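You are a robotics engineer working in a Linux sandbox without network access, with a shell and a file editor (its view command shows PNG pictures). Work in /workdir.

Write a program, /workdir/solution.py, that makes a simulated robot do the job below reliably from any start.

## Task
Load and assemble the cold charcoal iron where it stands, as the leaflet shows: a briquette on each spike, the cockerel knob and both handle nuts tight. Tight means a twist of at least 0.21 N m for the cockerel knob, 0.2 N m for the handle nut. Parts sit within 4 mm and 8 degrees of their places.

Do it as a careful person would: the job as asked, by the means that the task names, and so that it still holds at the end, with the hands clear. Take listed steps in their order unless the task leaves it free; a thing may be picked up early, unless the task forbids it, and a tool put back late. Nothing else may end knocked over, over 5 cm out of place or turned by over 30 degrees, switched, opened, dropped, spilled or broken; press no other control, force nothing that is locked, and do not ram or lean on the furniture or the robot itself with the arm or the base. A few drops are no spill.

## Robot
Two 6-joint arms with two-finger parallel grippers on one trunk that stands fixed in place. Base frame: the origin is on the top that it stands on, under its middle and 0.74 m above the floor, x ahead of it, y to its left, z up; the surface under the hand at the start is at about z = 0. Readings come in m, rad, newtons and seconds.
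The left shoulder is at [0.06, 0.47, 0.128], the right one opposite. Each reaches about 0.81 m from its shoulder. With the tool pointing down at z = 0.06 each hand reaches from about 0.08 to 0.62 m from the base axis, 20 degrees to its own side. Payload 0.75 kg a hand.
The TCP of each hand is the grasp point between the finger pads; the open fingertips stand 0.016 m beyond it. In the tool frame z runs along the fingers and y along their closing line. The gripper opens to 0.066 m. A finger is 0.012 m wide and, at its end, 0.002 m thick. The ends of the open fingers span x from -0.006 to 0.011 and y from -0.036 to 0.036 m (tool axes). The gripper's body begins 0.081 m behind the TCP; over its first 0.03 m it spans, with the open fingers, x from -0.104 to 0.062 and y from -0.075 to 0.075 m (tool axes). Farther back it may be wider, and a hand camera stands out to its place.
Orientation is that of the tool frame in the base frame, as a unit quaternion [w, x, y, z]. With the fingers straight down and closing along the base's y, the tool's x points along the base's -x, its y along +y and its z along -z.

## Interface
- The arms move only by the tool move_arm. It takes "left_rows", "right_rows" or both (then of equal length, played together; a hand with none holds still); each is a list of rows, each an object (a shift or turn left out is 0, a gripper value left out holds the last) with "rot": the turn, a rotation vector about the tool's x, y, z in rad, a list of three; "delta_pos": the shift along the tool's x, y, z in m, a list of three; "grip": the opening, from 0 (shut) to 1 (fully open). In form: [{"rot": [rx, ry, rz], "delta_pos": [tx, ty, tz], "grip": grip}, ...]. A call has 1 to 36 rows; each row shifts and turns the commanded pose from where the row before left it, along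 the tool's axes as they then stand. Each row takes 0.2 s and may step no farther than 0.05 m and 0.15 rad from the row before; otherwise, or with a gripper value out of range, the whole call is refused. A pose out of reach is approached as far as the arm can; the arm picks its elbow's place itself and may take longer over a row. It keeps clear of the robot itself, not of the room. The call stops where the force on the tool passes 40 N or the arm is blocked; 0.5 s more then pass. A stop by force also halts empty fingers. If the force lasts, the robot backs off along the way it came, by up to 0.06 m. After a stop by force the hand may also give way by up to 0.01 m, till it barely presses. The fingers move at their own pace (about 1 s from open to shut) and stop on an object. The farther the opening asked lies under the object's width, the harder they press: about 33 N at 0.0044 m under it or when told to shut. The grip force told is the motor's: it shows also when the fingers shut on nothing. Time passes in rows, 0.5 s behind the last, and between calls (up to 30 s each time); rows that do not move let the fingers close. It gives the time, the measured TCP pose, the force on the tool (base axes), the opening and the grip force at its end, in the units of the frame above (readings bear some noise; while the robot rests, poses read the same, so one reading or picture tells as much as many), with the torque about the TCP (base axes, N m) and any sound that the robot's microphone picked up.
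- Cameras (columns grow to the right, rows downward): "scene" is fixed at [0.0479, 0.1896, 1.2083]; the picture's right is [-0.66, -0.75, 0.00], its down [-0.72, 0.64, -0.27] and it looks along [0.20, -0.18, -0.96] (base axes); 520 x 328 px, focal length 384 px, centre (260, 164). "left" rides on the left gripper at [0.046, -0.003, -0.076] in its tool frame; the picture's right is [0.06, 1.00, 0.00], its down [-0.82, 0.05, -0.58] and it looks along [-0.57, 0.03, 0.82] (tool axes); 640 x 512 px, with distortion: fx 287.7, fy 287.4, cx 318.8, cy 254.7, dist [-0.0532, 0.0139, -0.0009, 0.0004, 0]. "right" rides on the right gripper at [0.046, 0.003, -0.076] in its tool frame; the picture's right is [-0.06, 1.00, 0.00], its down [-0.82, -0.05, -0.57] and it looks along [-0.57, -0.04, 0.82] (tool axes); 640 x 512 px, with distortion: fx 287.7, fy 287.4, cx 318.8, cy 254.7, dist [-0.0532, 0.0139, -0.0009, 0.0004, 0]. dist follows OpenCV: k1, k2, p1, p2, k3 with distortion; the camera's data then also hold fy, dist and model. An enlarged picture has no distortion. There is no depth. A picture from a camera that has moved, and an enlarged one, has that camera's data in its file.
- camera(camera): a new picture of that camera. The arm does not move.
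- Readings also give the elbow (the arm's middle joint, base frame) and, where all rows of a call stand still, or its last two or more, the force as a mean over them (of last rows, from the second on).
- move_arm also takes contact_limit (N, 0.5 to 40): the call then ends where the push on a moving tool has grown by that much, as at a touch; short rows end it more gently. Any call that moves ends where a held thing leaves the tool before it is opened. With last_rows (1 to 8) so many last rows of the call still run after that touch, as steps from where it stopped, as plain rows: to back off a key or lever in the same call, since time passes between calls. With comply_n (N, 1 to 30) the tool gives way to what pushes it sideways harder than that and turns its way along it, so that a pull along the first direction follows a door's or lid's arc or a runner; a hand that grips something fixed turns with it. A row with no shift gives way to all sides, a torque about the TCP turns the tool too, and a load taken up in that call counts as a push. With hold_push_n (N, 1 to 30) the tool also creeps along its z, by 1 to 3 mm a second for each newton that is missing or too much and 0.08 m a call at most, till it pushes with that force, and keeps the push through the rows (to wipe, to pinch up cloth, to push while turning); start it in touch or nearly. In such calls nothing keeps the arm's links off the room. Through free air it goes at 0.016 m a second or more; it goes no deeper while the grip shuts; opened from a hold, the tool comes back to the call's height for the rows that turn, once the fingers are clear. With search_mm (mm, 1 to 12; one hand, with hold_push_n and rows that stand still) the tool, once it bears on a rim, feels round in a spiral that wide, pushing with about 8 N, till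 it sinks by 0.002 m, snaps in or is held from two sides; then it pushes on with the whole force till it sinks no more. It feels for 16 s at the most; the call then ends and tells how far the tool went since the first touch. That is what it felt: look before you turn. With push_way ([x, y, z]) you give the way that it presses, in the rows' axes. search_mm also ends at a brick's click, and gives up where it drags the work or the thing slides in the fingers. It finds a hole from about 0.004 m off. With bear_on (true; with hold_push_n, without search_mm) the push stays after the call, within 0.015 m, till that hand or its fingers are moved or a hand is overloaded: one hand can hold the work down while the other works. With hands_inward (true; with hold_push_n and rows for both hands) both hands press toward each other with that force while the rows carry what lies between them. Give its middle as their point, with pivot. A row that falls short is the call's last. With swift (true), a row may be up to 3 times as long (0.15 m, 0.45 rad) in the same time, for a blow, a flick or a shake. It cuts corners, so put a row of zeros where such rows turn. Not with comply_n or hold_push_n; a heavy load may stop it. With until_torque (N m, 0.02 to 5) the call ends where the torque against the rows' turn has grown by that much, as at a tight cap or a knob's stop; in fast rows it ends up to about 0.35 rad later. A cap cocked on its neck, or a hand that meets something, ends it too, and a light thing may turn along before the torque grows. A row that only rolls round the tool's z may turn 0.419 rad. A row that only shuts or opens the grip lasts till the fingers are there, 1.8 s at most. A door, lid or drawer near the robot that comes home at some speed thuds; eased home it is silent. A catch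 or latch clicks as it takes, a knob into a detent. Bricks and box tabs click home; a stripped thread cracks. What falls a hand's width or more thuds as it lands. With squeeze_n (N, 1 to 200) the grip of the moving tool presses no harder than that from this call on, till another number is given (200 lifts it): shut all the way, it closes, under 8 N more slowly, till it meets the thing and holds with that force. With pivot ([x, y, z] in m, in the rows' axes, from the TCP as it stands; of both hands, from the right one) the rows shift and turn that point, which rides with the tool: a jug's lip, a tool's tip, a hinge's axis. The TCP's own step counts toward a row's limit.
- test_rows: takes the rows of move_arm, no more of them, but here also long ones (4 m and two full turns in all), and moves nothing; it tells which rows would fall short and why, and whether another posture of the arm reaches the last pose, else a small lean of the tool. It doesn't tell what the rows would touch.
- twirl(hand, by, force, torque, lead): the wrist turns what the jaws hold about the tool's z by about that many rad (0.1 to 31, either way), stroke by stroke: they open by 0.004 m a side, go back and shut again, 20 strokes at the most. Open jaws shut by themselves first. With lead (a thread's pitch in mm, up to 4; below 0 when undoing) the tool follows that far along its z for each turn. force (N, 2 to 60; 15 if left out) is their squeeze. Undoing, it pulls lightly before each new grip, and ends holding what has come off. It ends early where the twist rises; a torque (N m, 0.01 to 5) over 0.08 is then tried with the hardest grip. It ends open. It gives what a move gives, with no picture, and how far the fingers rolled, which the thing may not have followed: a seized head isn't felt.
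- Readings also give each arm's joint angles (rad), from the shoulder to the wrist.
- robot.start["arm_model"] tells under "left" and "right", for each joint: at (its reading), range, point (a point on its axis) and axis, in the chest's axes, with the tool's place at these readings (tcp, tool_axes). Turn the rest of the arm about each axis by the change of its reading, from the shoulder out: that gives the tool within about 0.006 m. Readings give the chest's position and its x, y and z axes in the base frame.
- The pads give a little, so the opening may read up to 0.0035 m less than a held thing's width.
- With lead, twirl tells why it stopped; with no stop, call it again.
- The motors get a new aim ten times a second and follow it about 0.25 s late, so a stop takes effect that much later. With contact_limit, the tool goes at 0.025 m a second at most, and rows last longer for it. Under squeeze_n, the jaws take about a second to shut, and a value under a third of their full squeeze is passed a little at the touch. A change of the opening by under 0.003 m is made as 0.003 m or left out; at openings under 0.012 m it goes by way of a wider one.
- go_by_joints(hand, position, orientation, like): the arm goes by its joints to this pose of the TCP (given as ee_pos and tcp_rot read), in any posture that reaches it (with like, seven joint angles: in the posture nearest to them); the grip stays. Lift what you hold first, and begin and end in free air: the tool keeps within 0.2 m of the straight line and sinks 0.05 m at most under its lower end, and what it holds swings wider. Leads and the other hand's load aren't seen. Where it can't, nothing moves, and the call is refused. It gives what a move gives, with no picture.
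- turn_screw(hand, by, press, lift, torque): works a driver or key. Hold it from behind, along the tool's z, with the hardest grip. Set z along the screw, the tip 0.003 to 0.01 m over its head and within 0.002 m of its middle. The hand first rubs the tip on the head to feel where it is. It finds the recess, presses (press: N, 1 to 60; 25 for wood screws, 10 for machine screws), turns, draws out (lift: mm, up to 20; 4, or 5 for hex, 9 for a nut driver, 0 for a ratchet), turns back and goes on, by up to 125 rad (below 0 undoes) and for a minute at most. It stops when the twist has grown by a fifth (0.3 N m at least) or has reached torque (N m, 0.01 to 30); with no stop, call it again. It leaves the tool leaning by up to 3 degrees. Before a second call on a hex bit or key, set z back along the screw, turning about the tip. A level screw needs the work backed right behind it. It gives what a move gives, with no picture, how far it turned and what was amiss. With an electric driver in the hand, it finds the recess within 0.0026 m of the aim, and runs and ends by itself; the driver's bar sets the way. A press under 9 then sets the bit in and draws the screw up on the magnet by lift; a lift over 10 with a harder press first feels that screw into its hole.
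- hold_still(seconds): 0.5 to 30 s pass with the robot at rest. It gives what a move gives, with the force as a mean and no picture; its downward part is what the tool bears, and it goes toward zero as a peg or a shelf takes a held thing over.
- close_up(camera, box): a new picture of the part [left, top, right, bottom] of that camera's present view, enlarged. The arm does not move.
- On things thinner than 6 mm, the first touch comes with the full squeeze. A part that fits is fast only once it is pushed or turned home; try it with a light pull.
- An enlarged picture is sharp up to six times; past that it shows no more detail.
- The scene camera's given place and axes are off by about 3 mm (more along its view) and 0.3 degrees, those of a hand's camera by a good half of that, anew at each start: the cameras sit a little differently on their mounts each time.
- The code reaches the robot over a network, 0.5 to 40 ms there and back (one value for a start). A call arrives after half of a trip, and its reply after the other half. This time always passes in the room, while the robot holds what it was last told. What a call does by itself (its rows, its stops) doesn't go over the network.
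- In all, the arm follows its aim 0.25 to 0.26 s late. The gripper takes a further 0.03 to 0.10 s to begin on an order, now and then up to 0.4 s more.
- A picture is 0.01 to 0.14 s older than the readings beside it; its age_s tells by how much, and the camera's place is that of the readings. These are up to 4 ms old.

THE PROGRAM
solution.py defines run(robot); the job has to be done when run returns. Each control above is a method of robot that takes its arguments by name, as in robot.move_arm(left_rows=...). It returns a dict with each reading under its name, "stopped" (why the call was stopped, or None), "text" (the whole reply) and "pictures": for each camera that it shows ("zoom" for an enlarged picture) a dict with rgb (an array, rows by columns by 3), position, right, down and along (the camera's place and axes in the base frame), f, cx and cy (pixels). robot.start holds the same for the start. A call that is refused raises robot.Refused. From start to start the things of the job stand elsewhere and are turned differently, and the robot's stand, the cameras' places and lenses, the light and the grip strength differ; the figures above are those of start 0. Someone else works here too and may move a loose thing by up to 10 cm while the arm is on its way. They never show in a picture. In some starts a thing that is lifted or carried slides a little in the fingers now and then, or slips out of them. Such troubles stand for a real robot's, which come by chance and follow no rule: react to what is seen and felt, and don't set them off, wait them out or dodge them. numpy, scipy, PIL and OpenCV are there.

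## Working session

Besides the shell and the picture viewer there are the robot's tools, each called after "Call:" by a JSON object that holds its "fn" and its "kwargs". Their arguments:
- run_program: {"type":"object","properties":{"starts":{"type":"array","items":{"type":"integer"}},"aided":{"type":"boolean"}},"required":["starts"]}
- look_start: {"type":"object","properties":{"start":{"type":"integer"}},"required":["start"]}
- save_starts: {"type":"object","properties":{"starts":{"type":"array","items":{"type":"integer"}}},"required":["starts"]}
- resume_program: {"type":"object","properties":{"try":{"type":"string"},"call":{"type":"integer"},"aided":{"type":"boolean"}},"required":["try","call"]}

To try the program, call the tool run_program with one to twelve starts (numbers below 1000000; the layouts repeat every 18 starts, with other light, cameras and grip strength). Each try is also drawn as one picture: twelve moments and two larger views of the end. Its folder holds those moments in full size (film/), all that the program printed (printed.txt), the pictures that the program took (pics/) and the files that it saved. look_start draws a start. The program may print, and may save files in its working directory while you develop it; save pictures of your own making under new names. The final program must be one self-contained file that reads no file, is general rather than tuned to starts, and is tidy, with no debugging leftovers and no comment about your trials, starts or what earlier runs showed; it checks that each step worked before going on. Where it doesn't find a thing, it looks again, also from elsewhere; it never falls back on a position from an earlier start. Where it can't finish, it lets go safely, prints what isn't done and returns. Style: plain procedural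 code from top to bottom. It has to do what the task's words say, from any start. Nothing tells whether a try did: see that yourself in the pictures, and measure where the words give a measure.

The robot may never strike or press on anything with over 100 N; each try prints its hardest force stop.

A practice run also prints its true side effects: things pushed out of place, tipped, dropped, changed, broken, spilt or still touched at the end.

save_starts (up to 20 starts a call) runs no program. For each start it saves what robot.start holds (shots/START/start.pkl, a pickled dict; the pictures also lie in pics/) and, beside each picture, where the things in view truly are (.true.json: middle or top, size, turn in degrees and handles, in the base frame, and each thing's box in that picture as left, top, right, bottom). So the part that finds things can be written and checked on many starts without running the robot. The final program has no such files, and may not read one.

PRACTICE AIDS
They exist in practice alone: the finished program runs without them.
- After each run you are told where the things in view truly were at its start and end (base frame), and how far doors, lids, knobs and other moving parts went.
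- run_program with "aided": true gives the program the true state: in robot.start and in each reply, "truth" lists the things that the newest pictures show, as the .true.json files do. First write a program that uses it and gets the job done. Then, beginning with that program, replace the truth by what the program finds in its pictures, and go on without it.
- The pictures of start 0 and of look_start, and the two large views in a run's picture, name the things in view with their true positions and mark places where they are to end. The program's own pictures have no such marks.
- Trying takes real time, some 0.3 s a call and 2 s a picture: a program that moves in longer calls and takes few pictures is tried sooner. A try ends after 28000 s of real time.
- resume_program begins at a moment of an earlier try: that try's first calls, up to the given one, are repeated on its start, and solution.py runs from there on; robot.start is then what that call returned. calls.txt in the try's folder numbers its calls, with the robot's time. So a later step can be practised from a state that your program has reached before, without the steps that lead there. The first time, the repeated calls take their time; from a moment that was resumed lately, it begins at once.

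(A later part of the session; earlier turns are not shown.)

```bash
cd /workdir && sed -n 1010,1480p solution.py
```

```text
def is_level(place, radius):
    return len({ground_at(point) for point in place[:2] + circle(radius, corners=8)}) == 1


def at_ease(part):
    """The part's rotation with its tilt brought to the nearest one in which it rests on level ground."""
    axis = part.frame[:3, 2]
    tilt, tilts = angle_between(axis, EZ), np.array((0, 90, 110) if part.shape is KNOB else (0, 90, 180)) * DEG
    return turn(unit(np.cross(EZ, axis)) * (tilts[np.abs(tilts - tilt).argmin()] - tilt)) @ part.frame[:3, :3]


def resting(shape, place, rotation):
    """The part turned so, and set down at this place."""
    height = ground_at(place) - lowest(thing(shape, pose(rotation=rotation)))
    return thing(shape, pose(np.r_[place[:2], height], rotation))


def views_of(item, pictures):
    """The three pictures that show a thing largest and clear of the fingers, one for each standpoint."""
    ranked, views = [], []
    for picture in pictures:
        camera, points = camera_of(picture), carry(item.frame, item.shape.corners[::5])
        clear = in_picture(picture, pixels(picture, camera, points))
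        clear &= ~hidden(points, camera[:3, 3], own_fingers(picture, camera), 0)
        if clear.mean() > 0.5:
            ranked.append((clear.mean() ** 3 * picture.f / norm(camera[:3, 3] - item.frame[:3, 3]), picture, camera))
    for _, picture, camera in sorted(ranked, key=lambda entry: -entry[0]):
        if all(norm(camera[:3, 3] - other[:3, 3]) > 0.02 for _, other in views):
            views.append((picture, camera))
    return views[:3]


def merit(seen):
    return seen.length * (seen.support - 0.7)


def credit(seen):
    """The merit of a loose part's fit, less if the part would hover or be sunk into the ground."""
    return merit(seen) / (1 + ((lowest(seen) - ground_at(seen.frame[:3, 3])) / (5 * MM)) ** 2)


def identify(shapes, picture, spot, radius, pictures, others):
    """The part of one of these shapes that best explains what the pictures show around a spot of one of them."""
    camera, fits = camera_of(picture), []
    for shape in shapes:
        large = shape.radius > 50 * MM
        for tilt, roll, yaws in ATTITUDES[shape.name]:
            guesses = []
            for yaw in yaws:
                rotation = turn(EZ * yaw * DEG) @ turn(EY * tilt * DEG) @ turn(EZ * roll * DEG)
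                height = resting(shape, ray_to_level(picture, camera, spot, 0.02), rotation).frame[2, 3]
                guesses.append(thing(shape, pose(ray_to_level(picture, camera, spot, height), rotation)))
            fits += search(guesses, picture, camera, radius, others, (2.5 if large else 1) * MM)[:2]
    best, most, fits = Record(support=0.0), 0.0, sorted(fits, key=lambda seen: -seen.score)
    for seen in [seen for seen in fits[:10] if seen.score > max(0.4, fits[0].score - 0.12)]:
        views = views_of(seen, pictures) or [(picture, camera)]
        doubt = spread((10, 10, 4), (4, 4, 10) if seen.shape.radius > 50 * MM else 15)
        seen = fit(seen.shape, seen.frame, [(picture, camera)], spread((10, 10, 1), (1, 1, 10)), others, 4 * MM)
        seen = fit(seen.shape, seen.frame, views, doubt, others, 5 * MM)
        best, most = (seen, credit(seen)) if credit(seen) > most else (best, most)
    return best


def blobs(picture, colour, known):
    """The patches of a colour that no known thing explains: their middles, areas and radii."""
    camera = camera_of(picture)
    small = shrunk(picture, camera[2, 3] / MM)
    explained = cv2.dilate(cover(small, camera, own_fingers(small, camera) + known), np.ones((9, 9)))
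    mask = ((colour_maps(picture.hand, small.image)[colour] > 0.5) & (explained == 0)).astype(np.uint8)
    mask = cv2.morphologyEx(cv2.morphologyEx(mask, cv2.MORPH_CLOSE, np.ones((3, 3))), cv2.MORPH_OPEN, np.ones((4, 4)))
    _, _, boxes, middles = cv2.connectedComponentsWithStats(mask)
    for box, middle in zip(boxes[1:], middles[1:]):
        spot = middle * picture.f / small.f
        place = ray_to_level(picture, camera, spot, 0.02)
        size = carry(inverse(camera), place)[2] / small.f
        if -0.05 < place[0] < 0.62 and abs(place[1]) < 0.55:
            yield spot, box[4] * size ** 2, box[2:4].max() / 2 * size


def missing(shape):
    return dict((one.name, count) for one, count in STOCK)[shape.name] - sum(part.shape is shape for part in S.parts)


def loose(shape):
    return [part for part in S.parts if part.shape is shape and not part.placed]


def forget(part):
    S.parts = [other for other in S.parts if other is not part]


def is_shown(seen, least_support):
    return seen.support > least_support and seen.length > 4 * seen.shape.radius


def add_part(seen):
    """Note a loose part. If that makes one too many, the least certain one goes."""
    S.parts.append(Record(shape=seen.shape, frame=seen.frame, support=seen.support, placed=False))
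    if missing(seen.shape) < 0:
        forget(min(loose(seen.shape), key=lambda part: part.support))


def detect(pictures, least_support):
    """Add the missing parts that these pictures show."""
    for shapes, areas in (([LID], (4000, 40000)), ([HANDLE], (400, 8000)), ([POST, KNOB, NUT], (120, 5000)),
                          ([GRATE], (4000, 30000)), ([BRIQUETTE], (80, 5000))):
        for picture in sorted(pictures, key=lambda picture: picture.f * (1 if areas[0] > 300 else -1)):
            tried = []
            while any(missing(shape) for shape in shapes):
                known = [item for item in obstacles() if item is not S.board]
                patches = [(spot, radius) for spot, area, radius in blobs(picture, shapes[0].colour, known)
                           if areas[0] < area / MM ** 2 < areas[1] and all(norm(spot - other) > 3 for other in tried)]
                if not patches:
                    break
                spot, radius = patches[0]
                tried.append(spot)
                seen = identify(shapes, picture, spot, min(radius + 10 * MM, 70 * MM), pictures, known)
                if is_shown(seen, least_support) and gap([seen], known) > -4 * MM:
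                    add_part(seen)


def find_fixture(shape, place, pictures):
    """Search for a large thing that stands beside the body, at and around a place (mm) in the body's frame.
    Gives None if the pictures do not show it."""
    views, best = [(picture, camera_of(picture)) for picture in pictures], Record(support=0.0)
    for offset in np.vstack([(0, 0), circle(70, corners=6)]):
        start = S.body.frame @ pose((place + np.r_[offset, 0]) * MM)
        for reaches in ((50, 15, 4), (25, 10, 4), (10, 4)) if best.support < 0.6 else ():
            seen = thing(shape, start)
            for reach in reaches:
                seen = fit(shape, seen.frame, views, spread((30, 30, 0.1), (0.02, 0.02, 5)), [S.body], reach * MM)
                seen.frame = levelled(seen.frame, start[2, 3])
            best = seen if seen.support > best.support else best
    if best.support < 0.45:
        return None
    S.fixtures.append(best)
    return best


def survey():
    """Find the board, what stands around it and all loose parts, from the pictures of both hands."""
    wide, pictures = [], []
    for hand in HANDS:
        calibrate_arm(hand)
        for place, pitch in OVERVIEWS[hand]:
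            wide.append(overview(hand, place, pitch))
            pictures += [wide[-1]] + details(hand)
    S.board = find_fixture(BOARD, (10, 35, 0), wide)
    if S.board is None:
        raise Trouble("the work board was not found")
    find_fixture(LEAFLET, (10, 215, -BOARD_HEIGHT), wide)
    find_fixture(TRAY, (-500, 55, -BOARD_HEIGHT), wide)
    for least_support in (0.84, 0.77):
        detect(pictures, least_support)


# ---------------------------------------------------------------- planning how to take a part and put it down

def turns_about(axis, step):
    return [spin(axis, angle * DEG) for angle in range(0, 360, step)]


def flipped(turns):
    return turns + [one @ spin(EX, np.pi) for one in turns]


def make_grips(point, tip, widths, pitches, cost=0.0):
    """Tool poses in a part's frame, with the fingertips so many mm beyond a point. widths tells for each yaw
    of the jaws what they meet. Grips with a cost of their own are kept for tight places."""
    return [Record(frame=tool_pose(np.array(point) * MM, yaw * DEG, pitch * DEG) @ pose(EZ * (tip - 16) * MM),
                   width=width * MM, pitch=pitch, spare=cost > 0,
                   cost=cost + min(abs(pitch), 60) / 30 + 0.5 * (width > min(widths.values())))
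            for yaw, width in widths.items() for pitch in pitches]


def steep_grips(heights, tip, widths):
    """Grips for a lying part: the usual one, then shallower ones at other heights along its axis."""
    return make_grips((0, 0, heights[0]), tip, widths, STEEP) + \
        [grip for height in heights for grip in make_grips((0, 0, height), 3, widths, STEEP, 1)]


HOVER = 40 * MM
GENTLE = [0, 6, -6, 12, -12, 18, -18, 25, -25]
STEEP = [angle * way for angle in [*range(32, 100, 5), 110, 125, 140] for way in (1, -1)]
ALL_ROUND, HEXAGON = range(0, 360, 15), {90: 24.6, 0: 28.4}
GRIPS = {"lid": make_grips((0, 0, 15), 8, dict.fromkeys(ALL_ROUND, 20), GENTLE),
         "grate": make_grips((*GRATE_KNOB, 41), 9, dict.fromkeys(ALL_ROUND, 14), GENTLE),
         "handle": make_grips((0, 0, 0), 6, {0: 27.8}, GENTLE + [32, -32])
         + [grip for x in (-20, 20) for grip in make_grips((x, 0, 0), 6, {0: 27.2}, GENTLE + [32, -32], 1)],
         "briquette": make_grips((0, 0, 13), 7, HEXAGON, GENTLE) + steep_grips((13, 0), 7, HEXAGON),
         "post": make_grips((0, 0, 25.5), 9, {0: 22}, GENTLE) + steep_grips((25.5,), 5, {0: 22}),
         "nut": make_grips((0, 0, 2.5), 7, {0: 25.8}, GENTLE) + steep_grips((2.5,), 6, {0: 25.8})
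         + make_grips((0, 0, -3), 6, {0: 25.8}, (135, -135)),
         "knob": make_grips((0, 0, 2), 6.5, {0: 26}, GENTLE) + steep_grips((2, -3, 5), 6, {0: 26})}
# The turns of a part that make no difference to a grip or to its place.
SAME = {"lid": [pose()], "grate": [pose()], "handle": flipped(turns_about(EZ, 180)),
        "briquette": flipped(turns_about(EZ, 60)), "post": flipped(turns_about(EZ, 10)),
        "nut": turns_about(EZ, 10), "knob": turns_about(EZ, 10)}
RIGHTS_ITSELF = {"knob": 30, "nut": 15, "briquette": 10}  # from a lean of so many degrees, when let go


def is_barred(hand, tool):
    """Whether the arm has failed to get to a pose much like this one."""
    return any(norm(change_to(tool, other) / np.repeat([30 * MM, 20 * DEG], 3)) < 1 for other in S.arm[hand].barred)


def strain(hand, tool, lift):
    """How awkward a pose and the one above it are for the arm; infinite if it cannot take them."""
    if tool[2, 2] > -0.5 or is_barred(hand, tool):
        return np.inf
    spare = np.inf
    for height in (lift, 0):
        joints = joints_for(hand, shifted(tool, EZ * height))
        spare = np.minimum(spare, np.minimum(joints - JOINT_LOW, JOINT_HIGH - joints))
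        if spare.min() < 0.04:
            return np.inf
    near_ends = np.maximum(1 - spare / [0.3, 0.3, 0.5, 0.3, 0.3, 0.3], 0).sum()
    return 2 * near_ends + 0.1 * abs(joints[5]) + 0.3 * abs(joints[3])


def crowding(tool, width, others, part):
    """How tight it is for the open gripper at this pose; infinite if it has no room."""
    if lowest(thing(PALM, tool)) < 6 * MM:
        return np.inf
    tips = gap(fingers(tool, width), others, 6 * MM)
    palm = gap([thing(PALM, tool)], others + [part], 20 * MM) if tips > 1.2 * MM else 0
    return (20 * MM - palm) / (8 * MM) + (6 * MM - tips) / (3 * MM) if palm > 6 * MM else np.inf


def easiest(hand, part, choices, lift, width):
    """Of these choices, each a tool pose, the part's pose and an extra cost, the easiest, with its whole cost."""
    best, others, least = (None, None, np.inf), obstacles(part), np.inf
    for tool, frame, cost in sorted(((tool, frame, cost + strain(hand, tool, lift)) for tool, frame, cost in choices),
                                    key=lambda choice: choice[2]):
        if cost == np.inf or cost + min(least, 0.7) > best[2] - 0.1:
            break
        tight = crowding(tool, width, others, thing(part.shape, frame))
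        best, least = (tool, frame, cost + tight) if cost + tight < best[2] else best, min(least, tight)
    return best


def picks_of(part, frame, steepest=180, hands=HANDS, lift=HOVER):
    """For each hand and grip, the easiest way to take the part where it has this pose; the best first."""
    picks = []
    for spare in (False, True):
        grips = [grip for grip in GRIPS[part.shape.name] if abs(grip.pitch) <= steepest and grip.spare == spare]
        for hand, grip in [(hand, grip) for hand in hands for grip in grips if not spare or len(picks) < 3]:
            choices = [(frame @ same @ grip.frame, frame, grip.cost) for same in SAME[part.shape.name]]
            opening = grip.width + (6 if spare else 8) * MM
            tool, _, cost = easiest(hand, part, choices, lift, opening)
            if tool is not None:
                held = inverse(tool) @ frame
                picks.append(Record(hand=hand, grip=grip, cost=cost, tool=tool, held=held, opening=opening))
    return sorted(picks, key=lambda pick: pick.cost)


def best_move(part, picks, goals_of, lift):
    """The best of these picks with which the part can be lowered by lift into a goal.
    goals_of gives for a pick the poses to choose from, each with an extra cost."""
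    best = None
    for pick in picks:
        if best and pick.cost >= best.cost:
            break
        choices = [(goal @ inverse(pick.held), goal, pick.cost + extra) for goal, extra in goals_of(pick)]
        _, goal, cost = easiest(pick.hand, part, choices, lift, pick.grip.width + 6 * MM)
        if goal is not None and (best is None or cost < best.cost):
            best = Record(**{**vars(pick), "goal": goal, "cost": cost, "part": part, "final": False,
                             "goals_of": goals_of, "lift": lift})
    return best


def final_move(part, picks, step):
    """A move into the part's place. What is screwed on is held along its axis."""
    goals = [(seat_of(step) @ same, 0) for same in SAME[part.shape.name]]
    picks = [pick for pick in picks if abs(pick.grip.pitch) <= (0 if step.torque else 32)]
    move = best_move(part, picks, lambda pick: goals, step.depth + (7 if step.torque else 18) * MM)
    if move:
        move.final = True
    return move


def standing_move(part, picks, spot):
    """A move that stands the part upright at a free spot. A nut that is upside down is first set on its rim."""
    def goals_of(pick):
        axis = pick.held[:3, 2] * np.sign(pick.held[:3, 2] @ pick.grip.frame[2, :3])
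        pitch = np.arctan2(axis[0], -axis[2]) / DEG
        most = RIGHTS_ITSELF.get(part.shape.name, 0)
        leans = [0] + [lean for lean in range(5, most + 1, 5) if abs(pitch) - lean > 35]
        leans = [90] if part.shape is NUT and abs(pitch) > 120 else leans
        tools = [(tool_pose(spot, yaw * DEG, (pitch - np.sign(pitch) * lean) * DEG), lean)
                 for lean in leans if abs(pitch) - lean < 60 for yaw in range(0, 360, 30)]
        return [(resting(part.shape, spot, (tool @ pick.held)[:3, :3]).frame, lean / 10) for tool, lean in tools]
    return best_move(part, picks, goals_of, HOVER)


def free_spots(part, giver, taker):
    """Places with level ground and room all round, in easy reach of both hands: the best first, and well apart."""
    crowd = np.vstack([carry(item.frame, item.shape.skin) for item in obstacles(part)])
    crowd, ranked, spots = crowd[crowd[:, 2] > (BOARD_HEIGHT + 1) * MM], [], []
    for x in np.arange(0.14, 0.5, 0.02):
        for y in np.arange(-0.4, 0.3, 0.02):
            spot = np.array([x, y, 0.03])
            distances = norm(crowd[:, :2] - spot[:2]) - part.shape.radius
            room = (distances - 0.5 * np.maximum(crowd[:, 2] - 0.06, 0)).min()
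            reach = max(norm((spot - shoulder(giver))[:2]) - 0.09, norm((spot - shoulder(taker))[:2]))
            if distances.min() > 20 * MM and reach < 0.56 and is_level(spot, part.shape.radius + 12 * MM):
                ranked.append((0.1 * norm(spot[:2] - part.frame[:2, 3]) - min(room, 0.07) + max(reach - 0.5, 0), spot))
    for _, spot in sorted(ranked, key=lambda entry: entry[0]):
        if len(spots) < 10 and all(norm(spot - other) > 0.05 for other in spots) and \
                gap([resting(part.shape, spot, np.eye(3))], obstacles(part, S.board)) > -0.1 * MM:
            spots.append(spot)
    return spots


def hands_for(step):
    """The hands that reach a step's place."""
    tool = tool_pose(carry(seat_of(step), GRIPS[step.shape.name][0].frame[:3, 3]))
    return [hand for hand in HANDS if not step.torque or strain(hand, tool, step.depth + 7 * MM) < np.inf]


def is_upright(part):
    return max((part.frame @ same)[2, 2] for same in SAME[part.shape.name]) > np.cos(20 * DEG)


def staging_move(part, picks, step):
    """A move that stands the part where a hand can take it into its place, or at least stands it up."""
    moves = []
    for giver in [hand for hand in HANDS if any(pick.hand == hand for pick in picks)]:
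        for taker in sorted({giver, *hands_for(step)}):
            wanted = len(moves) + 3
            for spot in free_spots(part, giver, taker):
                move = len(moves) < wanted and standing_move(part, [pick for pick in picks if pick.hand == giver], spot)
                upright = resting(part.shape, spot, np.eye(3)).frame
                onward = move and final_move(part, picks_of(part, upright, 0 if step.torque else 18, [taker]), step)
                if onward or move and not is_upright(part):
                    move.cost += onward.cost if onward else 4
                    moves.append(move)
    return min(moves, key=lambda move: move.cost, default=None)


def turning_move(part, picks, to_stand=True):
    """A move that lays the part down elsewhere, if asked turned so that it can be stood upright afterwards."""
    moves = []
    for hand in dict.fromkeys(pick.hand for pick in picks):
        for spot in free_spots(part, hand, hand):
            for yaw in range(0, 360, 30):
                frame = resting(part.shape, spot, turn(EZ * yaw * DEG) @ at_ease(part)).frame
                move = best_move(part, [pick for pick in picks if pick.hand == hand], lambda pick: [(frame, 0)], HOVER)
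                onward = move and to_stand and standing_move(part, picks_of(part, frame, 92, [hand]), spot)
                if onward or move and not to_stand:
                    move.cost += onward.cost if onward else 0
                    moves.append(move)
            if len(moves) > 2:
                break
        if moves:
            break
    return min(moves, key=lambda move: move.cost, default=None)


def apart(one, other):
    return norm(one.frame[:2, 3] - other.frame[:2, 3])


def possible_moves(step):
    """The moves for a step, the most direct first: into its place; upright; turned; a neighbour out of the way."""
    parts = loose(step.shape)
    for part in sorted(parts, key=lambda part: min(apart(part, other) for other in obstacles(part)), reverse=True):
        yield final_move(part, picks_of(part, part.frame, 0 if step.torque else 32, hands_for(step)), step)
    for part in parts:
        yield staging_move(part, picks_of(part, part.frame), step)
    for part in [part for part in parts if not is_upright(part)]:
        yield turning_move(part, picks_of(part, part.frame))
    for part in parts:
        others = [other for other in S.parts if other is not part and not other.placed]
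        for other in sorted(others, key=lambda other: apart(part, other))[:2]:
            if apart(part, other) < other.shape.radius + 0.06:
                yield turning_move(other, picks_of(other, other.frame), to_stand=False)


def next_move(step):
    """What to do next for a step. If there is no way, its parts are left to be looked for anew."""
    for move in possible_moves(step):
        if move:
            return move
    for part in loose(step.shape):
        forget(part)
    raise Trouble("no way to take a " + step.shape.name)


# ---------------------------------------------------------------- handling the parts

SQUEEZE = {"briquette": 18}  # N; all else gets the full squeeze
PAD = np.array([0, 0, 10 * MM])
# The ways that a part may slide in the fingers.
SLIDES = [pose(PAD) @ spin(axis, angle * DEG) @ pose(-PAD) for axis, angles in ((EY, (6, 14, 25)), (EZ, (7,)))
          for angle in np.r_[angles, np.negative(angles)]] + [pose(way * 5 * MM) for way in (EX, -EX, EZ, -EZ)]
# Where to try a part that catches: in the middle, then in two rings round it.
ASIDES = np.vstack([np.zeros((2, 2)), circle(0.7, corners=4)[[0, 2, 1, 3]], circle(1.5, corners=6)]) * MM


def in_view(*left_out):
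    """The things that may hide another."""
    return obstacles(S.board, *left_out)


def differ(shape, one, other):
    """How far apart two poses of a part are: in place, and in turn where that can be told."""
    if shape in (POST, NUT, KNOB):
        return norm(one[:3, 3] - other[:3, 3]), angle_between(one[:3, 2], other[:3, 2])
    return norm(one[:3, 3] - other[:3, 3]), norm(change_to(one, other)[3:])


def inspect(hand, part):
    """Measure a part's pose from where the hand is. Tells whether the part is still there."""
    picture = look(hand, carry(part.frame, part.shape.corners))
    views, others = [(picture, camera_of(picture))], in_view(part)
    seen = fit(part.shape, part.frame, views, spread((4, 4, 2), 6), others, 4 * MM)
    if seen.support < 0.85:
        seen = search([part], picture, views[0][1], 12 * MM, others)[0]
        seen = fit(part.shape, seen.frame, views, spread((3, 3, 3), 10), others)
    upright = pose(seen.frame[:3, 3], at_ease(seen))
    if differ(part.shape, seen.frame, upright)[1] < 20 * DEG and is_level(seen.frame[:3, 3], part.shape.radius):
        level = fit(part.shape, upright, views, spread(2, (0.1, 0.1, 4)), others)
        seen = level if level.support > seen.support - 0.03 else seen
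    if seen.support > 0.8:
        part.frame = seen.frame
    return seen.support > 0.8


def check_load(hand, width):
    """Measure how the hand holds its part, which may have slid."""
    arm, load = S.arm[hand], S.arm[hand].load
    if not -7 * MM < arm.width - width < 4 * MM:
        raise Trouble("the " + load.shape.name + " is not in the fingers")
    tool = tool_now(hand)
    picture = look(hand, carry(tool @ load.frame, load.shape.corners))
    views = [(picture, camera_on(hand, ORIGIN))]
    others = [thing(other.shape, inverse(tool) @ other.frame) for other in in_view(load.part)]
    seen = fit(load.shape, load.frame, views, spread((2.5, 0.7, 2.5), (1, 4, 3)), others)
    for _ in range(4):
        slid = [fit(load.shape, slide @ seen.frame, views, spread((4, 1, 4), (3, 5, 5)), others,
                    4 * MM + 0.03 * load.shape.radius) for slide in SLIDES if seen.support < 0.87]
        seen = max([seen] + slid, key=lambda other: other.length * (other.support - 0.5))
    if seen.support < 0.75:
        raise Trouble("the " + load.shape.name + " sits oddly in the fingers")
    load.frame = seen.frame


def rise(hand, height):
    """Go straight up as far as the arm reaches, and inwards from there."""
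    start, now = tool_now(hand), S.arm[hand].joints
    path = line(hand, start, shifted(start, EZ * height), 0.012)
    reached = [joints for joints in path if joints[2] > JOINT_LOW[2]]
    if len(reached) < len(path):
        reached += sweep(hand, reached[-1] if reached else now, raised(hand, now, start[2, 3] + height))
    return follow(hand, reached)


def take(move):
    """Look at the part from close by, grip it and lift it clear. Gives False if another plan is needed."""
    hand, part, arm = move.hand, move.part, S.arm[move.hand]
    use(hand)
    travel(hand, shifted(move.tool, EZ * HOVER), move.opening)
    if norm(tool_now(hand)[:3, 3] - move.tool[:3, 3] - EZ * HOVER) > 20 * MM:
        arm.barred.append(move.tool)
        return False
    planned = part.frame
    if not inspect(hand, part):
        forget(part)
```

```bash
cd /workdir && sed -n 1480,2014p solution.py
```

```text
        forget(part)
        raise Trouble("the " + part.shape.name + " is not where it was")
    shift, twist = differ(part.shape, planned, part.frame)
    tool = part.frame @ inverse(move.held)
    if shift > 6 * MM or twist > 6 * DEG or strain(hand, tool, 0) == np.inf:
        return False
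    settle(hand, shifted(tool, EZ * 25 * MM), PAD, tolerance=1 * MM, rise=20 * MM, tries=2)
    carefully(move_straight(hand, tool, 0.008))
    miss = settle(hand, tool, PAD, tolerance=0.6 * MM, rise=1.2 * MM, tries=4)
    if norm(miss) > 4 * MM:
        arm.barred.append(tool)
        raise Trouble("the fingers do not get to the " + part.shape.name)
    set_grip(hand, 0, squeeze_n=SQUEEZE.get(part.shape.name, 200))
    off = change_to(move.held, inverse(tool_now(hand)) @ part.frame)
    held = shifted(move.held, off[:3] * [1, 0, 1])
    arm.load = Record(shape=part.shape, frame=held, part=part, taken_at=tool_now(hand))
    height = 25 * MM
    while height < 0.12 and gap([thing(part.shape, shifted(part.frame, EZ * height))], in_view(part), 6 * MM) < 2 * MM:
        height += 10 * MM
    carefully(rise(hand, height + 10 * MM))
    check_load(hand, move.grip.width)
    return True


def let_go(hand, width):
    set_grip(hand, width)
    S.arm[hand].load = None
    rise(hand, HOVER)


def replanned(move):
    """The move, adapted to how the part is truly held."""
    held = S.arm[move.hand].load.frame
    shift, twist = differ(move.part.shape, held, move.held)
    if shift > 4 * MM or twist > 4 * DEG:
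        other = best_move(move.part, [Record(**{**vars(move), "held": held, "cost": 0.0})], move.goals_of, move.lift)
        if other:
            move.goal, move.held = other.goal, held
        elif move.final or twist > 10 * DEG:
            raise Trouble("the " + move.part.shape.name + " has slid too far in the fingers")
    return move


def put_down(move):
    """Set the part on the table, for a new grip."""
    hand, part, load = move.hand, move.part, S.arm[move.hand].load
    travel(hand, shifted(replanned(move).goal, EZ * HOVER) @ inverse(move.held))
    check_load(hand, move.grip.width)
    tool = replanned(move).goal @ inverse(move.held)
    tool = resting(part.shape, move.goal[:3, 3], (tool @ load.frame)[:3, :3]).frame @ inverse(load.frame)
    carefully(move_straight(hand, shifted(tool, EZ * 6 * MM)))
    carefully(move_straight(hand, shifted(tool, -EZ * 2 * MM), 0.003, touching=True))
    frame = tool_now(hand) @ load.frame
    part.frame = resting(part.shape, frame[:3, 3], at_ease(thing(part.shape, frame))).frame
    let_go(hand, move.grip.width + 9 * MM)


def iron_things():
    return [S.body] + [part for part in S.parts if part.placed]


def iron_top():
    return max(carry(item.frame, item.shape.corners)[:, 2].max() for item in iron_things())


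def iron_face():
    """What shows best where the iron stands: its lid once that is on, else its body."""
    return next((item for item in iron_things() if item.shape is LID), S.body)


def move_iron(change):
    """Note that the iron has slid on the table, with all that is on it."""
    after = levelled(change @ S.body.frame, S.body.frame[2, 3]) @ inverse(S.body.frame)
    for item in iron_things():
        item.frame = after @ item.frame


def in_the_way(hand, tool, *left_out):
    """What may hide the iron from a hand at this pose."""
    load = S.arm[hand].load
    return in_view(*left_out, load and load.part) + ([thing(load.shape, tool @ load.frame)] if load else [])


def shown_length(hand, tool, item):
    """How much of a thing's edges the hand's camera would see from this pose."""
    picture = make_picture(hand, S.arm[hand].lens)
    return visible_edges(item.shape, item.frame, picture, camera_on(hand, tool), in_the_way(hand, tool, item))[2].sum()


def check_iron(move):
    """Look at the iron from above a part's place. Gives how far off its known pose this hand sees it."""
    hand, face = move.hand, iron_face()
    height = max(move.lift, iron_top() + 7 * MM - lowest(thing(move.part.shape, move.goal)))
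    tool = shifted(move.goal, EZ * height) @ inverse(move.held)
    if shown_length(hand, tool, face) < 0.15:
        beside = [shifted(tool, np.r_[offset, 0.04]) for offset in circle(0.08, corners=8)]
        tool = max([tool] + [other for other in beside if strain(hand, other, 0) < np.inf],
                   key=lambda other: shown_length(hand, other, face))
    travel(hand, tool)
    picture = look(hand, carry(face.frame, face.shape.corners))
    camera = camera_of(picture)
    doubt = seen_from(camera, face.frame, 0.7, 0.2) + spread((1.5, 1.5, 0), (0, 0, 0.7))
    seen = fit(face.shape, face.frame, [(picture, camera)], doubt, in_the_way(hand, tool_now(hand), face))
    if seen.support < 0.8 and seen.length > 0.1:
        rise(hand, 0.08)
        S.iron_in_doubt = not find_iron([look(hand)])
        raise Trouble("the iron is not where it was")
    change = seen.frame @ inverse(face.frame)
    move_iron(change)
    return change


def seat_of(step):
    """Where a step's part belongs, going by where its guide has come to sit."""
    for earlier in S.steps:
        if earlier.shape is step.guide:
            return earlier.part.frame @ inverse(earlier.seat) @ step.seat
    return S.body.frame @ step.seat


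def lower(hand, target):
    """Go down to a pose, once more with a deeper aim if the arm stays a little short of it."""
    carefully(move_straight(hand, target, 0.006, touching=True))
    if 2 * MM < tool_now(hand)[2, 3] - target[2, 3] < 8 * MM:
        carefully(move_straight(hand, shifted(target, -EZ * 2 * MM), 0.006, touching=True))


def swing_down(hand, tip, height):
    """Lower a point of the tool to a height by the shoulder alone, which keeps it best in line."""
    arm = S.arm[hand]
    carefully(follow(hand, np.linspace(arm.joints, swung(hand, arm.joints, tip, height), 4)[1:], touching=True))
    if carry(tool_now(hand), tip)[2] - height > 3 * MM:
        carefully(follow(hand, [swung(hand, arm.joints, tip, height - 2 * MM)], touching=True))


def is_down(move, height, watched):
    """Whether the held part has come down to a height. A watched one is seen not to have caught and tipped."""
    load = S.arm[move.hand].load
    before = load.frame
    if watched:
        check_load(move.hand, move.grip.width)
    tipped = angle_between(before[:3, 2], load.frame[:3, 2]) * load.shape.radius > 3.5 * MM
    return (tool_now(move.hand) @ load.frame)[2, 3] < height and not tipped


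def insert(move, step):
    """Lower the part over its spike, pins or rods. Gives the seat's pose as this hand sees it."""
    hand, part, load = move.hand, move.part, S.arm[move.hand].load
    correction = check_iron(replanned(move))
    travel(hand, shifted(correction @ move.goal, EZ * move.lift) @ inverse(move.held))
    large = part.shape.radius > 50 * MM
    for aside in ASIDES:
        check_load(hand, move.grip.width)
        seat = correction @ replanned(move).goal
        tool = shifted(seat, np.r_[aside, 0]) @ inverse(load.frame)
        tip = carry(load.frame, EZ * part.shape.corners[:, 2].min() * np.sign(seat[2, 2]))
        carefully(move_straight(hand, shifted(tool, EZ * (step.depth + 6 * MM)), 0.008))
        settle(hand, shifted(tool, EZ * step.depth), tip, part.shape.radius * large, rise=3.5 * MM, above=6 * MM)
        swing_down(hand, tip, carry(tool, tip)[2] + step.depth - (7 if step.torque else 8) * MM)
        if is_down(move, seat[2, 3] + step.depth - 3 * MM, large or step.torque > 0):
            if step.torque:
                return seat
            lower(hand, shifted(tool, -EZ * 1 * MM))
            if is_down(move, seat[2, 3] + 4 * MM, large):
                return seat
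        carefully(move_straight(hand, shifted(tool, EZ * (step.depth + 9 * MM)), 0.006))
        if large:
            carefully(rise(hand, 25 * MM))  # so that the loaded shoulder comes down afresh, its friction taken up
    S.iron_in_doubt = True
    raise Trouble("the " + part.shape.name + " does not go in")


def sits(part, seat, tolerance=5 * MM):
    misses = [differ(part.shape, seat @ same, part.frame) for same in SAME[part.shape.name]]
    return any(shift < tolerance and twist < 6.5 * DEG for shift, twist in misses)


def check_seat(hand, part, seat):
    """Look at a part that was let go in its place. Tells whether it sits there."""
    picture = look(hand, carry(seat, part.shape.corners))
    seen = fit(part.shape, seat, [(picture, camera_of(picture))], spread((2, 2, 1), (1.5, 1.5, 3)), in_view(part))
    part.frame = seen.frame
    return seen.support > 0.75 and sits(part, seat, 3.5 * MM)


# ---------------------------------------------------------------- screwing

STROKE_OPENING = 34 * MM
PAD_MIDDLE = 1.5 * MM  # along the tool's x
WRIST_FRICTION = 0.03  # N m of the twist that the wrist tells


def roll_to(hand, angle, **options):
    joints = S.arm[hand].joints
    return follow(hand, sweep(hand, joints, np.r_[joints[:5], angle]), **options)


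def around(hand, part, place):
    """The tool's pose for turning a part that is at this place, with the roll that the tool has now."""
    tool = tool_now(hand)
    yaw = np.arctan2(-tool[1, 0], -tool[0, 0])
    return tool_pose(place + GRIPS[part.shape.name][0].frame[:3, 3], yaw) @ pose(-EX * PAD_MIDDLE)


def stroke_ends(hand, tool, others):
    """The roll readings at which a tightening stroke begins and ends, with the open hand clear of the others."""
    roll, ends = joints_for(hand, tool)[5], []
    for step in (-0.05, 0.05):
        angle = 0.0
        while abs(angle) < 1.7 and abs(roll + SIDE[hand] * (angle + step)) < JOINT_HIGH[5] - 0.1 and \
                gap(hand_things(tool @ spin(EZ, angle + step), STROKE_OPENING), others, 3 * MM) > 2.5 * MM:
            angle += step
        ends.append(roll + SIDE[hand] * angle)
    return ends


def check_on_stud(hand, part):
    """Measure where a part is on its stud, between the open fingers."""
    picture = look(hand, carry(part.frame, part.shape.corners))
    views, doubt = [(picture, camera_of(picture))], spread((1.5, 1.5, 2), (0.5, 0.5, 10))
    seen = fit(part.shape, part.frame, views, doubt, in_view(part))
    if seen.support < 0.85:
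        guesses = [shifted(part.frame @ other, EZ * height * MM)
                   for other in turns_about(EZ, 20 if part.shape is KNOB else 360) for height in (0, -3)]
        seen = max([seen] + [fit(part.shape, guess, views, doubt, in_view(part)) for guess in guesses], key=merit)
    if seen.support < 0.7:
        raise Trouble("the " + part.shape.name + " is not seen on its stud")
    part.frame = levelled(seen.frame, seen.frame[2, 3])


def tighten(hand, wanted, last):
    """Grip hard and turn on in small steps, up to the wanted twist. The fingers may slip over a rib
    before they hold best, but must not wander off the part. Gives the twist that the part has borne."""
    arm = S.arm[hand]
    set_grip(hand, 0, squeeze_n=200)
    start, place, twists, borne = arm.joints[5], tool_now(hand)[:3, 3], [0.0], 0.0
    for angle in np.arange(0.03, min(0.55, abs(last - start)), 0.022):
        reply = roll_to(hand, start + SIDE[hand] * angle, touching=True, relaxed=len(twists) == 1, rest=2)
        carefully(reply)
        twists.append(-read_pose(reply, hand)[:3, 2] @ reply[hand + "_wrist_torque"] - WRIST_FRICTION)
        borne = max(borne, sum(twists[-2:]) / 2)
        if borne > wanted or norm(tool_now(hand)[:3, 3] - place) > 3 * MM:
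            break
    return borne


def centre_on(hand, part, seat):
    """Bring the open fingers round a part on its stud, a little low, as it will sink."""
    place = np.r_[part.frame[:2, 3], max(part.frame[2, 3] - 1 * MM, seat[2, 3] + 0.5 * MM)]
    settle(hand, around(hand, part, place), PAD, tolerance=0.7 * MM, rise=2 * MM, tries=4)


def screw_down(hand, step, seat):
    """With the fingers round a part that sits on its stud: run it down stroke by stroke, and tighten it."""
    arm, part = S.arm[hand], step.part
    first, last = stroke_ends(hand, around(hand, part, seat[:3, 3] + EZ * 2 * MM), obstacles(part))
    if abs(last - first) < 0.5:
        raise Trouble("there is no room to turn the " + part.shape.name)
    turns, next_look, heights, twists, is_home = 0.0, 0.0, [], [], False
    while turns < step.depth / MM + 4 and len(twists) < 8:
        before = arm.joints[5]
        if is_home:
            twists.append(tighten(hand, step.torque + 0.1, last))
            step.twist, resists = max(step.twist, twists[-1]), twists[-1] > 0.08
        else:
            set_grip(hand, 0, squeeze_n=22)
            resists = roll_to(hand, last, touching=True, until_torque=0.1)["stopped"]
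            part.frame = part.frame @ spin(EZ, -abs(arm.joints[5] - before))
        turns += abs(arm.joints[5] - before) / (2 * np.pi)
        set_grip(hand, STROKE_OPENING)
        if step.twist > step.torque + (0.08 if len(twists) < 3 else 0.06):
            check_on_stud(hand, part)
            break
        if resists or is_home:
            centre_on(hand, part, seat)
        if not is_home or abs(last - arm.joints[5]) < 0.5:
            roll_to(hand, first)
        if resists or is_home or turns > next_look:
            check_on_stud(hand, part)
            centre_on(hand, part, seat)
            height = part.frame[2, 3] - seat[2, 3]
            heights.append((turns, height))
            stays = any(turns - then > 1.9 and earlier - height < 0.5 * MM for then, earlier in heights)
            if stays and height > 3 * MM:
                raise Trouble("the " + part.shape.name + " does not go down its thread")
            next_look, is_home = turns + 0.8, height < 3 * MM and bool(resists or stays)
    rise(hand, 30 * MM)


def screw_again(step):
    """Take hold of a part that is on its stud but not yet tight, and go on with it."""
    part = step.part
    picks = picks_of(part, part.frame, 0, hands_for(step), 8 * MM)
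    if not picks:
        raise Trouble("there is no way to the " + step.name)
    hand, tool = picks[0].hand, picks[0].tool
    use(hand)
    travel(hand, shifted(tool, EZ * 12 * MM), STROKE_OPENING)
    if not inspect(hand, part) or norm((part.frame - seat_of(step))[:2, 3]) > 5 * MM:
        step.part = None
        forget(part)
        raise Trouble("the " + step.name + " is not on its stud")
    settle(hand, around(hand, part, part.frame[:3, 3] + EZ * 12 * MM), PAD, tolerance=0.7 * MM, rise=4 * MM, tries=3)
    carefully(move_straight(hand, around(hand, part, part.frame[:3, 3]), 0.006))
    settle(hand, around(hand, part, part.frame[:3, 3]), PAD, tolerance=0.7 * MM, rise=2 * MM, tries=4)
    screw_down(hand, step, seat_of(step))


# ---------------------------------------------------------------- when something is not as expected

def pictures_from(hand, tool):
    """A wide picture and enlarged ones from this pose; none if the arm cannot get there."""
    try:
        use(hand)
        travel(hand, tool, FULL_OPENING)
    except Trouble:
        return []
    return [look(hand)] + details(hand)


def views_around(place):
    """Hands and poses that look at a place from above, from two sides."""
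    views = [(yaw, hand, viewpoint(np.r_[place[:2], 0.02], yaw * DEG, pitch * DEG, 0, 0.3))
             for hand in HANDS for yaw in range(-90, 91, 30) for pitch in (-10, 10, 25)]
    costs, chosen = [strain(hand, tool, 0) + 2 * (not S.busy[hand]) for _, hand, tool in views], []
    for cost, (yaw, hand, tool) in sorted(zip(costs, views), key=lambda entry: entry[0]):
        is_new = all(abs(yaw - other[0]) > 45 for other in chosen)
        if cost < np.inf and len(chosen) < 2 and is_new and is_free(hand, tool):
            chosen.append((yaw, hand, tool))
    return [(hand, tool) for _, hand, tool in chosen]


def find_iron(pictures):
    """Fit the iron anew, and search for it if it has been moved. Tells whether it was seen."""
    face = iron_face()
    views, others = views_of(face, pictures), [item for item in iron_things() if item is not face]
    held = [thing(arm.load.shape, tool_now(hand) @ arm.load.frame) for hand, arm in S.arm.items() if arm.load]
    doubt = spread((10, 10, 0.3), (0.1, 0.1, 5))
    best = fit(face.shape, face.frame, views, doubt, others + held, 4 * MM)
    wide = [picture for picture in pictures if picture.f < 1.2 * S.arm[picture.hand].lens["f"]]
    for picture in wide if best.support < 0.8 else ():
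        guesses = [thing(face.shape, face.frame @ spin(EZ, yaw * DEG)) for yaw in range(-45, 46, 5)]
        for seen in search(guesses, picture, camera_of(picture), 0.12, held, 3 * MM)[:3]:
            for reach in (8 * MM, 3 * MM):
                moved = [thing(item.shape, seen.frame @ inverse(face.frame) @ item.frame) for item in others]
                seen = fit(face.shape, seen.frame, views_of(seen, pictures), doubt, moved + held, reach)
            best = max(best, seen, key=merit)
    is_seen = best.support > 0.8 and best.length > 0.3
    if is_seen:
        move_iron(best.frame @ inverse(face.frame))
    return is_seen


def confirm(pictures):
    """Forget the loose parts that these pictures do not show where they were."""
    for part in [part for part in S.parts if not part.placed]:
        seen = fit(part.shape, part.frame, views_of(part, pictures), spread(3, 5), in_view(part))
        if seen.support < 0.7 and seen.length > 3 * part.shape.radius:
            forget(part)


def find_in_seat(step, pictures):
    """Add a step's missing part if it has fallen into its seat, or most of the way."""
    guesses = [thing(step.shape, shifted(seat_of(step) @ other, EZ * height * MM)) for height in (0, 6, 12, 18)
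               for other in turns_about(EZ, 20 if step.shape in (KNOB, BRIQUETTE) else 360)]
    doubt = spread((2, 2, 4), (3, 3, 10))
    seen = max((fit(step.shape, guess.frame, views_of(guess, pictures), doubt, in_view(), 4 * MM) for guess in guesses),
               key=merit)
    if is_shown(seen, 0.92):
        add_part(seen)


def look_again(step, place=None):
    """Bring what is known of the table up to date: look around a place, if one is given,
    then at all of it from other sides."""
    rounds = [[] if place is None else views_around(place)]
    rounds += [[(hand, tool_pose(spot, yaw * DEG, pitch * DEG)) for hand in HANDS for spot, pitch in OVERVIEWS[hand]]
               for yaw in (20, -35, 50)]
    for index, views in enumerate(rounds):
        pictures = [picture for hand, tool in views for picture in pictures_from(hand, tool)]
        if index or pictures and norm(place[:2] - S.body.frame[:2, 3]) < 0.15:
            S.iron_in_doubt = not find_iron(pictures) and S.iron_in_doubt
        confirm(pictures)
        for least_support in (0.84, 0.77)[:index + 1]:
            detect(pictures, least_support)
        if missing(step.shape) and not step.part:
            find_in_seat(step, pictures)
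        if not S.iron_in_doubt and not any(missing(shape) for shape, _ in STOCK):
            return


def get_clear(hand):
    """Bring a hand up into free air, empty. What it holds is set down where it was taken.
    Gives the place where that part may now be."""
    arm, load = S.arm[hand], S.arm[hand].load
    place = tool_now(hand)[:3, 3]
    at_fitted_part = any(part.placed and norm(part.frame[:3, 3] - place) < 0.03 for part in S.parts)
    if load:
        follow(hand, [arm.joints], rest=5)
        if arm.width < 4 * MM:
            arm.load = None
    elif arm.width < STROKE_OPENING - 2 * MM and at_fitted_part:
        set_grip(hand, arm.width + 7 * MM)
    bottom = min(lowest(item) for item in hand_things(tool_now(hand), arm.width, arm.load))
    if bottom < iron_top() + 5 * MM:
        rise(hand, iron_top() + 15 * MM - bottom)
    if arm.load:
        sunk = ground_at(load.taken_at[:3, 3]) - lowest(thing(load.shape, load.taken_at @ load.frame))
        tool = shifted(load.taken_at, EZ * max(sunk, 0))
        travel(hand, shifted(tool, EZ * HOVER))
        move_straight(hand, tool, 0.004, touching=True)
        let_go(hand, arm.width + 8 * MM)
        place = tool[:3, 3]
    if load:
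        forget(load.part)
    return place


# ---------------------------------------------------------------- the job

def make_step(name, shape, place, depth, guide, torque=0.0):
    """A part's seat in the body's frame, how far above it the part first meets what guides it, and its twist."""
    return Record(name=name, shape=shape, seat=pose(np.array(place, float) * MM), depth=depth * MM, guide=guide,
                  torque=torque, twist=0.0, part=None)


def make_steps():
    lid_top, ends = RIM_HEIGHT + LID_TOP, list(zip(("rear", "front"), RODS))
    return ([make_step("grate", GRATE, (0.7, 0, FLOOR_HEIGHT), 48, BODY)]
            + [make_step(f"briquette {index + 1}", BRIQUETTE, (*spike, FLOOR_HEIGHT + GRATE_TOP + 21), 19, GRATE)
               for index, spike in enumerate(SPIKES)]
            + [make_step("lid", LID, (0, 0, RIM_HEIGHT), 15, BODY),
               make_step("cockerel knob", KNOB, (*STUD, lid_top + 8), 12, BODY, 0.21)]
            + [make_step(end + " post", POST, (*rod, lid_top + 27.5), 92, LID) for end, rod in ends]
            + [make_step("handle", HANDLE, (0, 0, lid_top + 65), 37, LID)]
            + [make_step(end + " nut", NUT, (*rod, lid_top + 83), 17, LID, 0.2) for end, rod in ends])


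def is_done(step):
    return step.part is not None and (not step.torque or step.twist > step.torque + 0.015)


def advance(step):
    """Make one move towards a step's end."""
    if step.part:
        screw_again(step)
        return
    for part in loose(step.shape):
        if not step.torque and sits(part, seat_of(step)):
            step.part, part.placed = part, True
            return
    move = next_move(step)
    hand, part = move.hand, move.part
    if not take(move):
        return
    if not move.final:
        put_down(move)
        return
    seat = insert(move, step)
    if step.torque:
        part.frame = tool_now(hand) @ S.arm[hand].load.frame
        step.part, step.twist, part.placed, S.arm[hand].load = part, 0.0, True, None
        screw_down(hand, step, seat)
        return
    let_go(hand, move.grip.width + 7 * MM)
    if not check_seat(hand, part, seat):
        raise Trouble("the " + part.shape.name + " does not sit right")
    step.part, part.placed = part, True


def do_step(step):
    """Move after move till the step is done. After any trouble, get clear and look at the table again."""
    troubles, upset = 0, False
    for _ in range(30):
        try:
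            if upset:
                look_again(step, get_clear(next(hand for hand in HANDS if S.busy[hand])))
            upset = False
            advance(step)
        except (Trouble, S.robot.Refused) as trouble:
            print(f"{step.name}: {trouble}")
            troubles, upset = troubles + 1, True
        if is_done(step) and not upset:
            return
        if troubles > 7:
            break
    raise Trouble("the " + step.name + " could not be fitted")


def review(steps):
    """Look the iron over from two sides. Gives those of these steps whose parts are not in their places."""
    pictures = [picture for hand, tool in views_around(S.body.frame[:3, 3]) for picture in pictures_from(hand, tool)]
    find_iron(pictures)
    amiss = []
    for step in steps:
        part = step.part
        seen = fit(part.shape, part.frame, views_of(part, pictures), spread((2, 2, 0.5), (2, 2, 5)), in_view(part))
        if seen.length > 3 * part.shape.radius and (seen.support < 0.6 or not sits(seen, seat_of(step))):
            part.frame = seen.frame
            amiss.append(step)
    return amiss


def assemble():
    survey()
    if any(missing(shape) for shape, _ in STOCK):
        look_again(S.steps[0])
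    filling = [step for step in S.steps if step.shape is BRIQUETTE]
    for step in S.steps:
        for other in review(filling) if step.shape is LID else ():
            other.part.placed, other.part = False, None
            do_step(other)
        do_step(step)
    for step in review([step for step in S.steps if step.shape not in (GRATE, BRIQUETTE)]):
        step.part = None


def run(robot):
    begin(robot)
    S.steps = make_steps()
    try:
        assemble()
    except (Trouble, robot.Refused) as trouble:
        print("Giving up:", trouble)
    for hand in [hand for hand in HANDS if S.busy[hand] and S.body]:
        try:
            get_clear(hand)
            park(hand)
        except (Trouble, robot.Refused) as trouble:
            print(f"The {hand} hand stays where it is:", trouble)
    undone = [step.name for step in S.steps if not is_done(step)]
    print("Not done: " + ", ".join(undone) if undone else "The iron is loaded and assembled.")
    for step in S.steps:
        if step.twist:
            print(f"{step.name}: tightened with {step.twist:.2f} N m")
```

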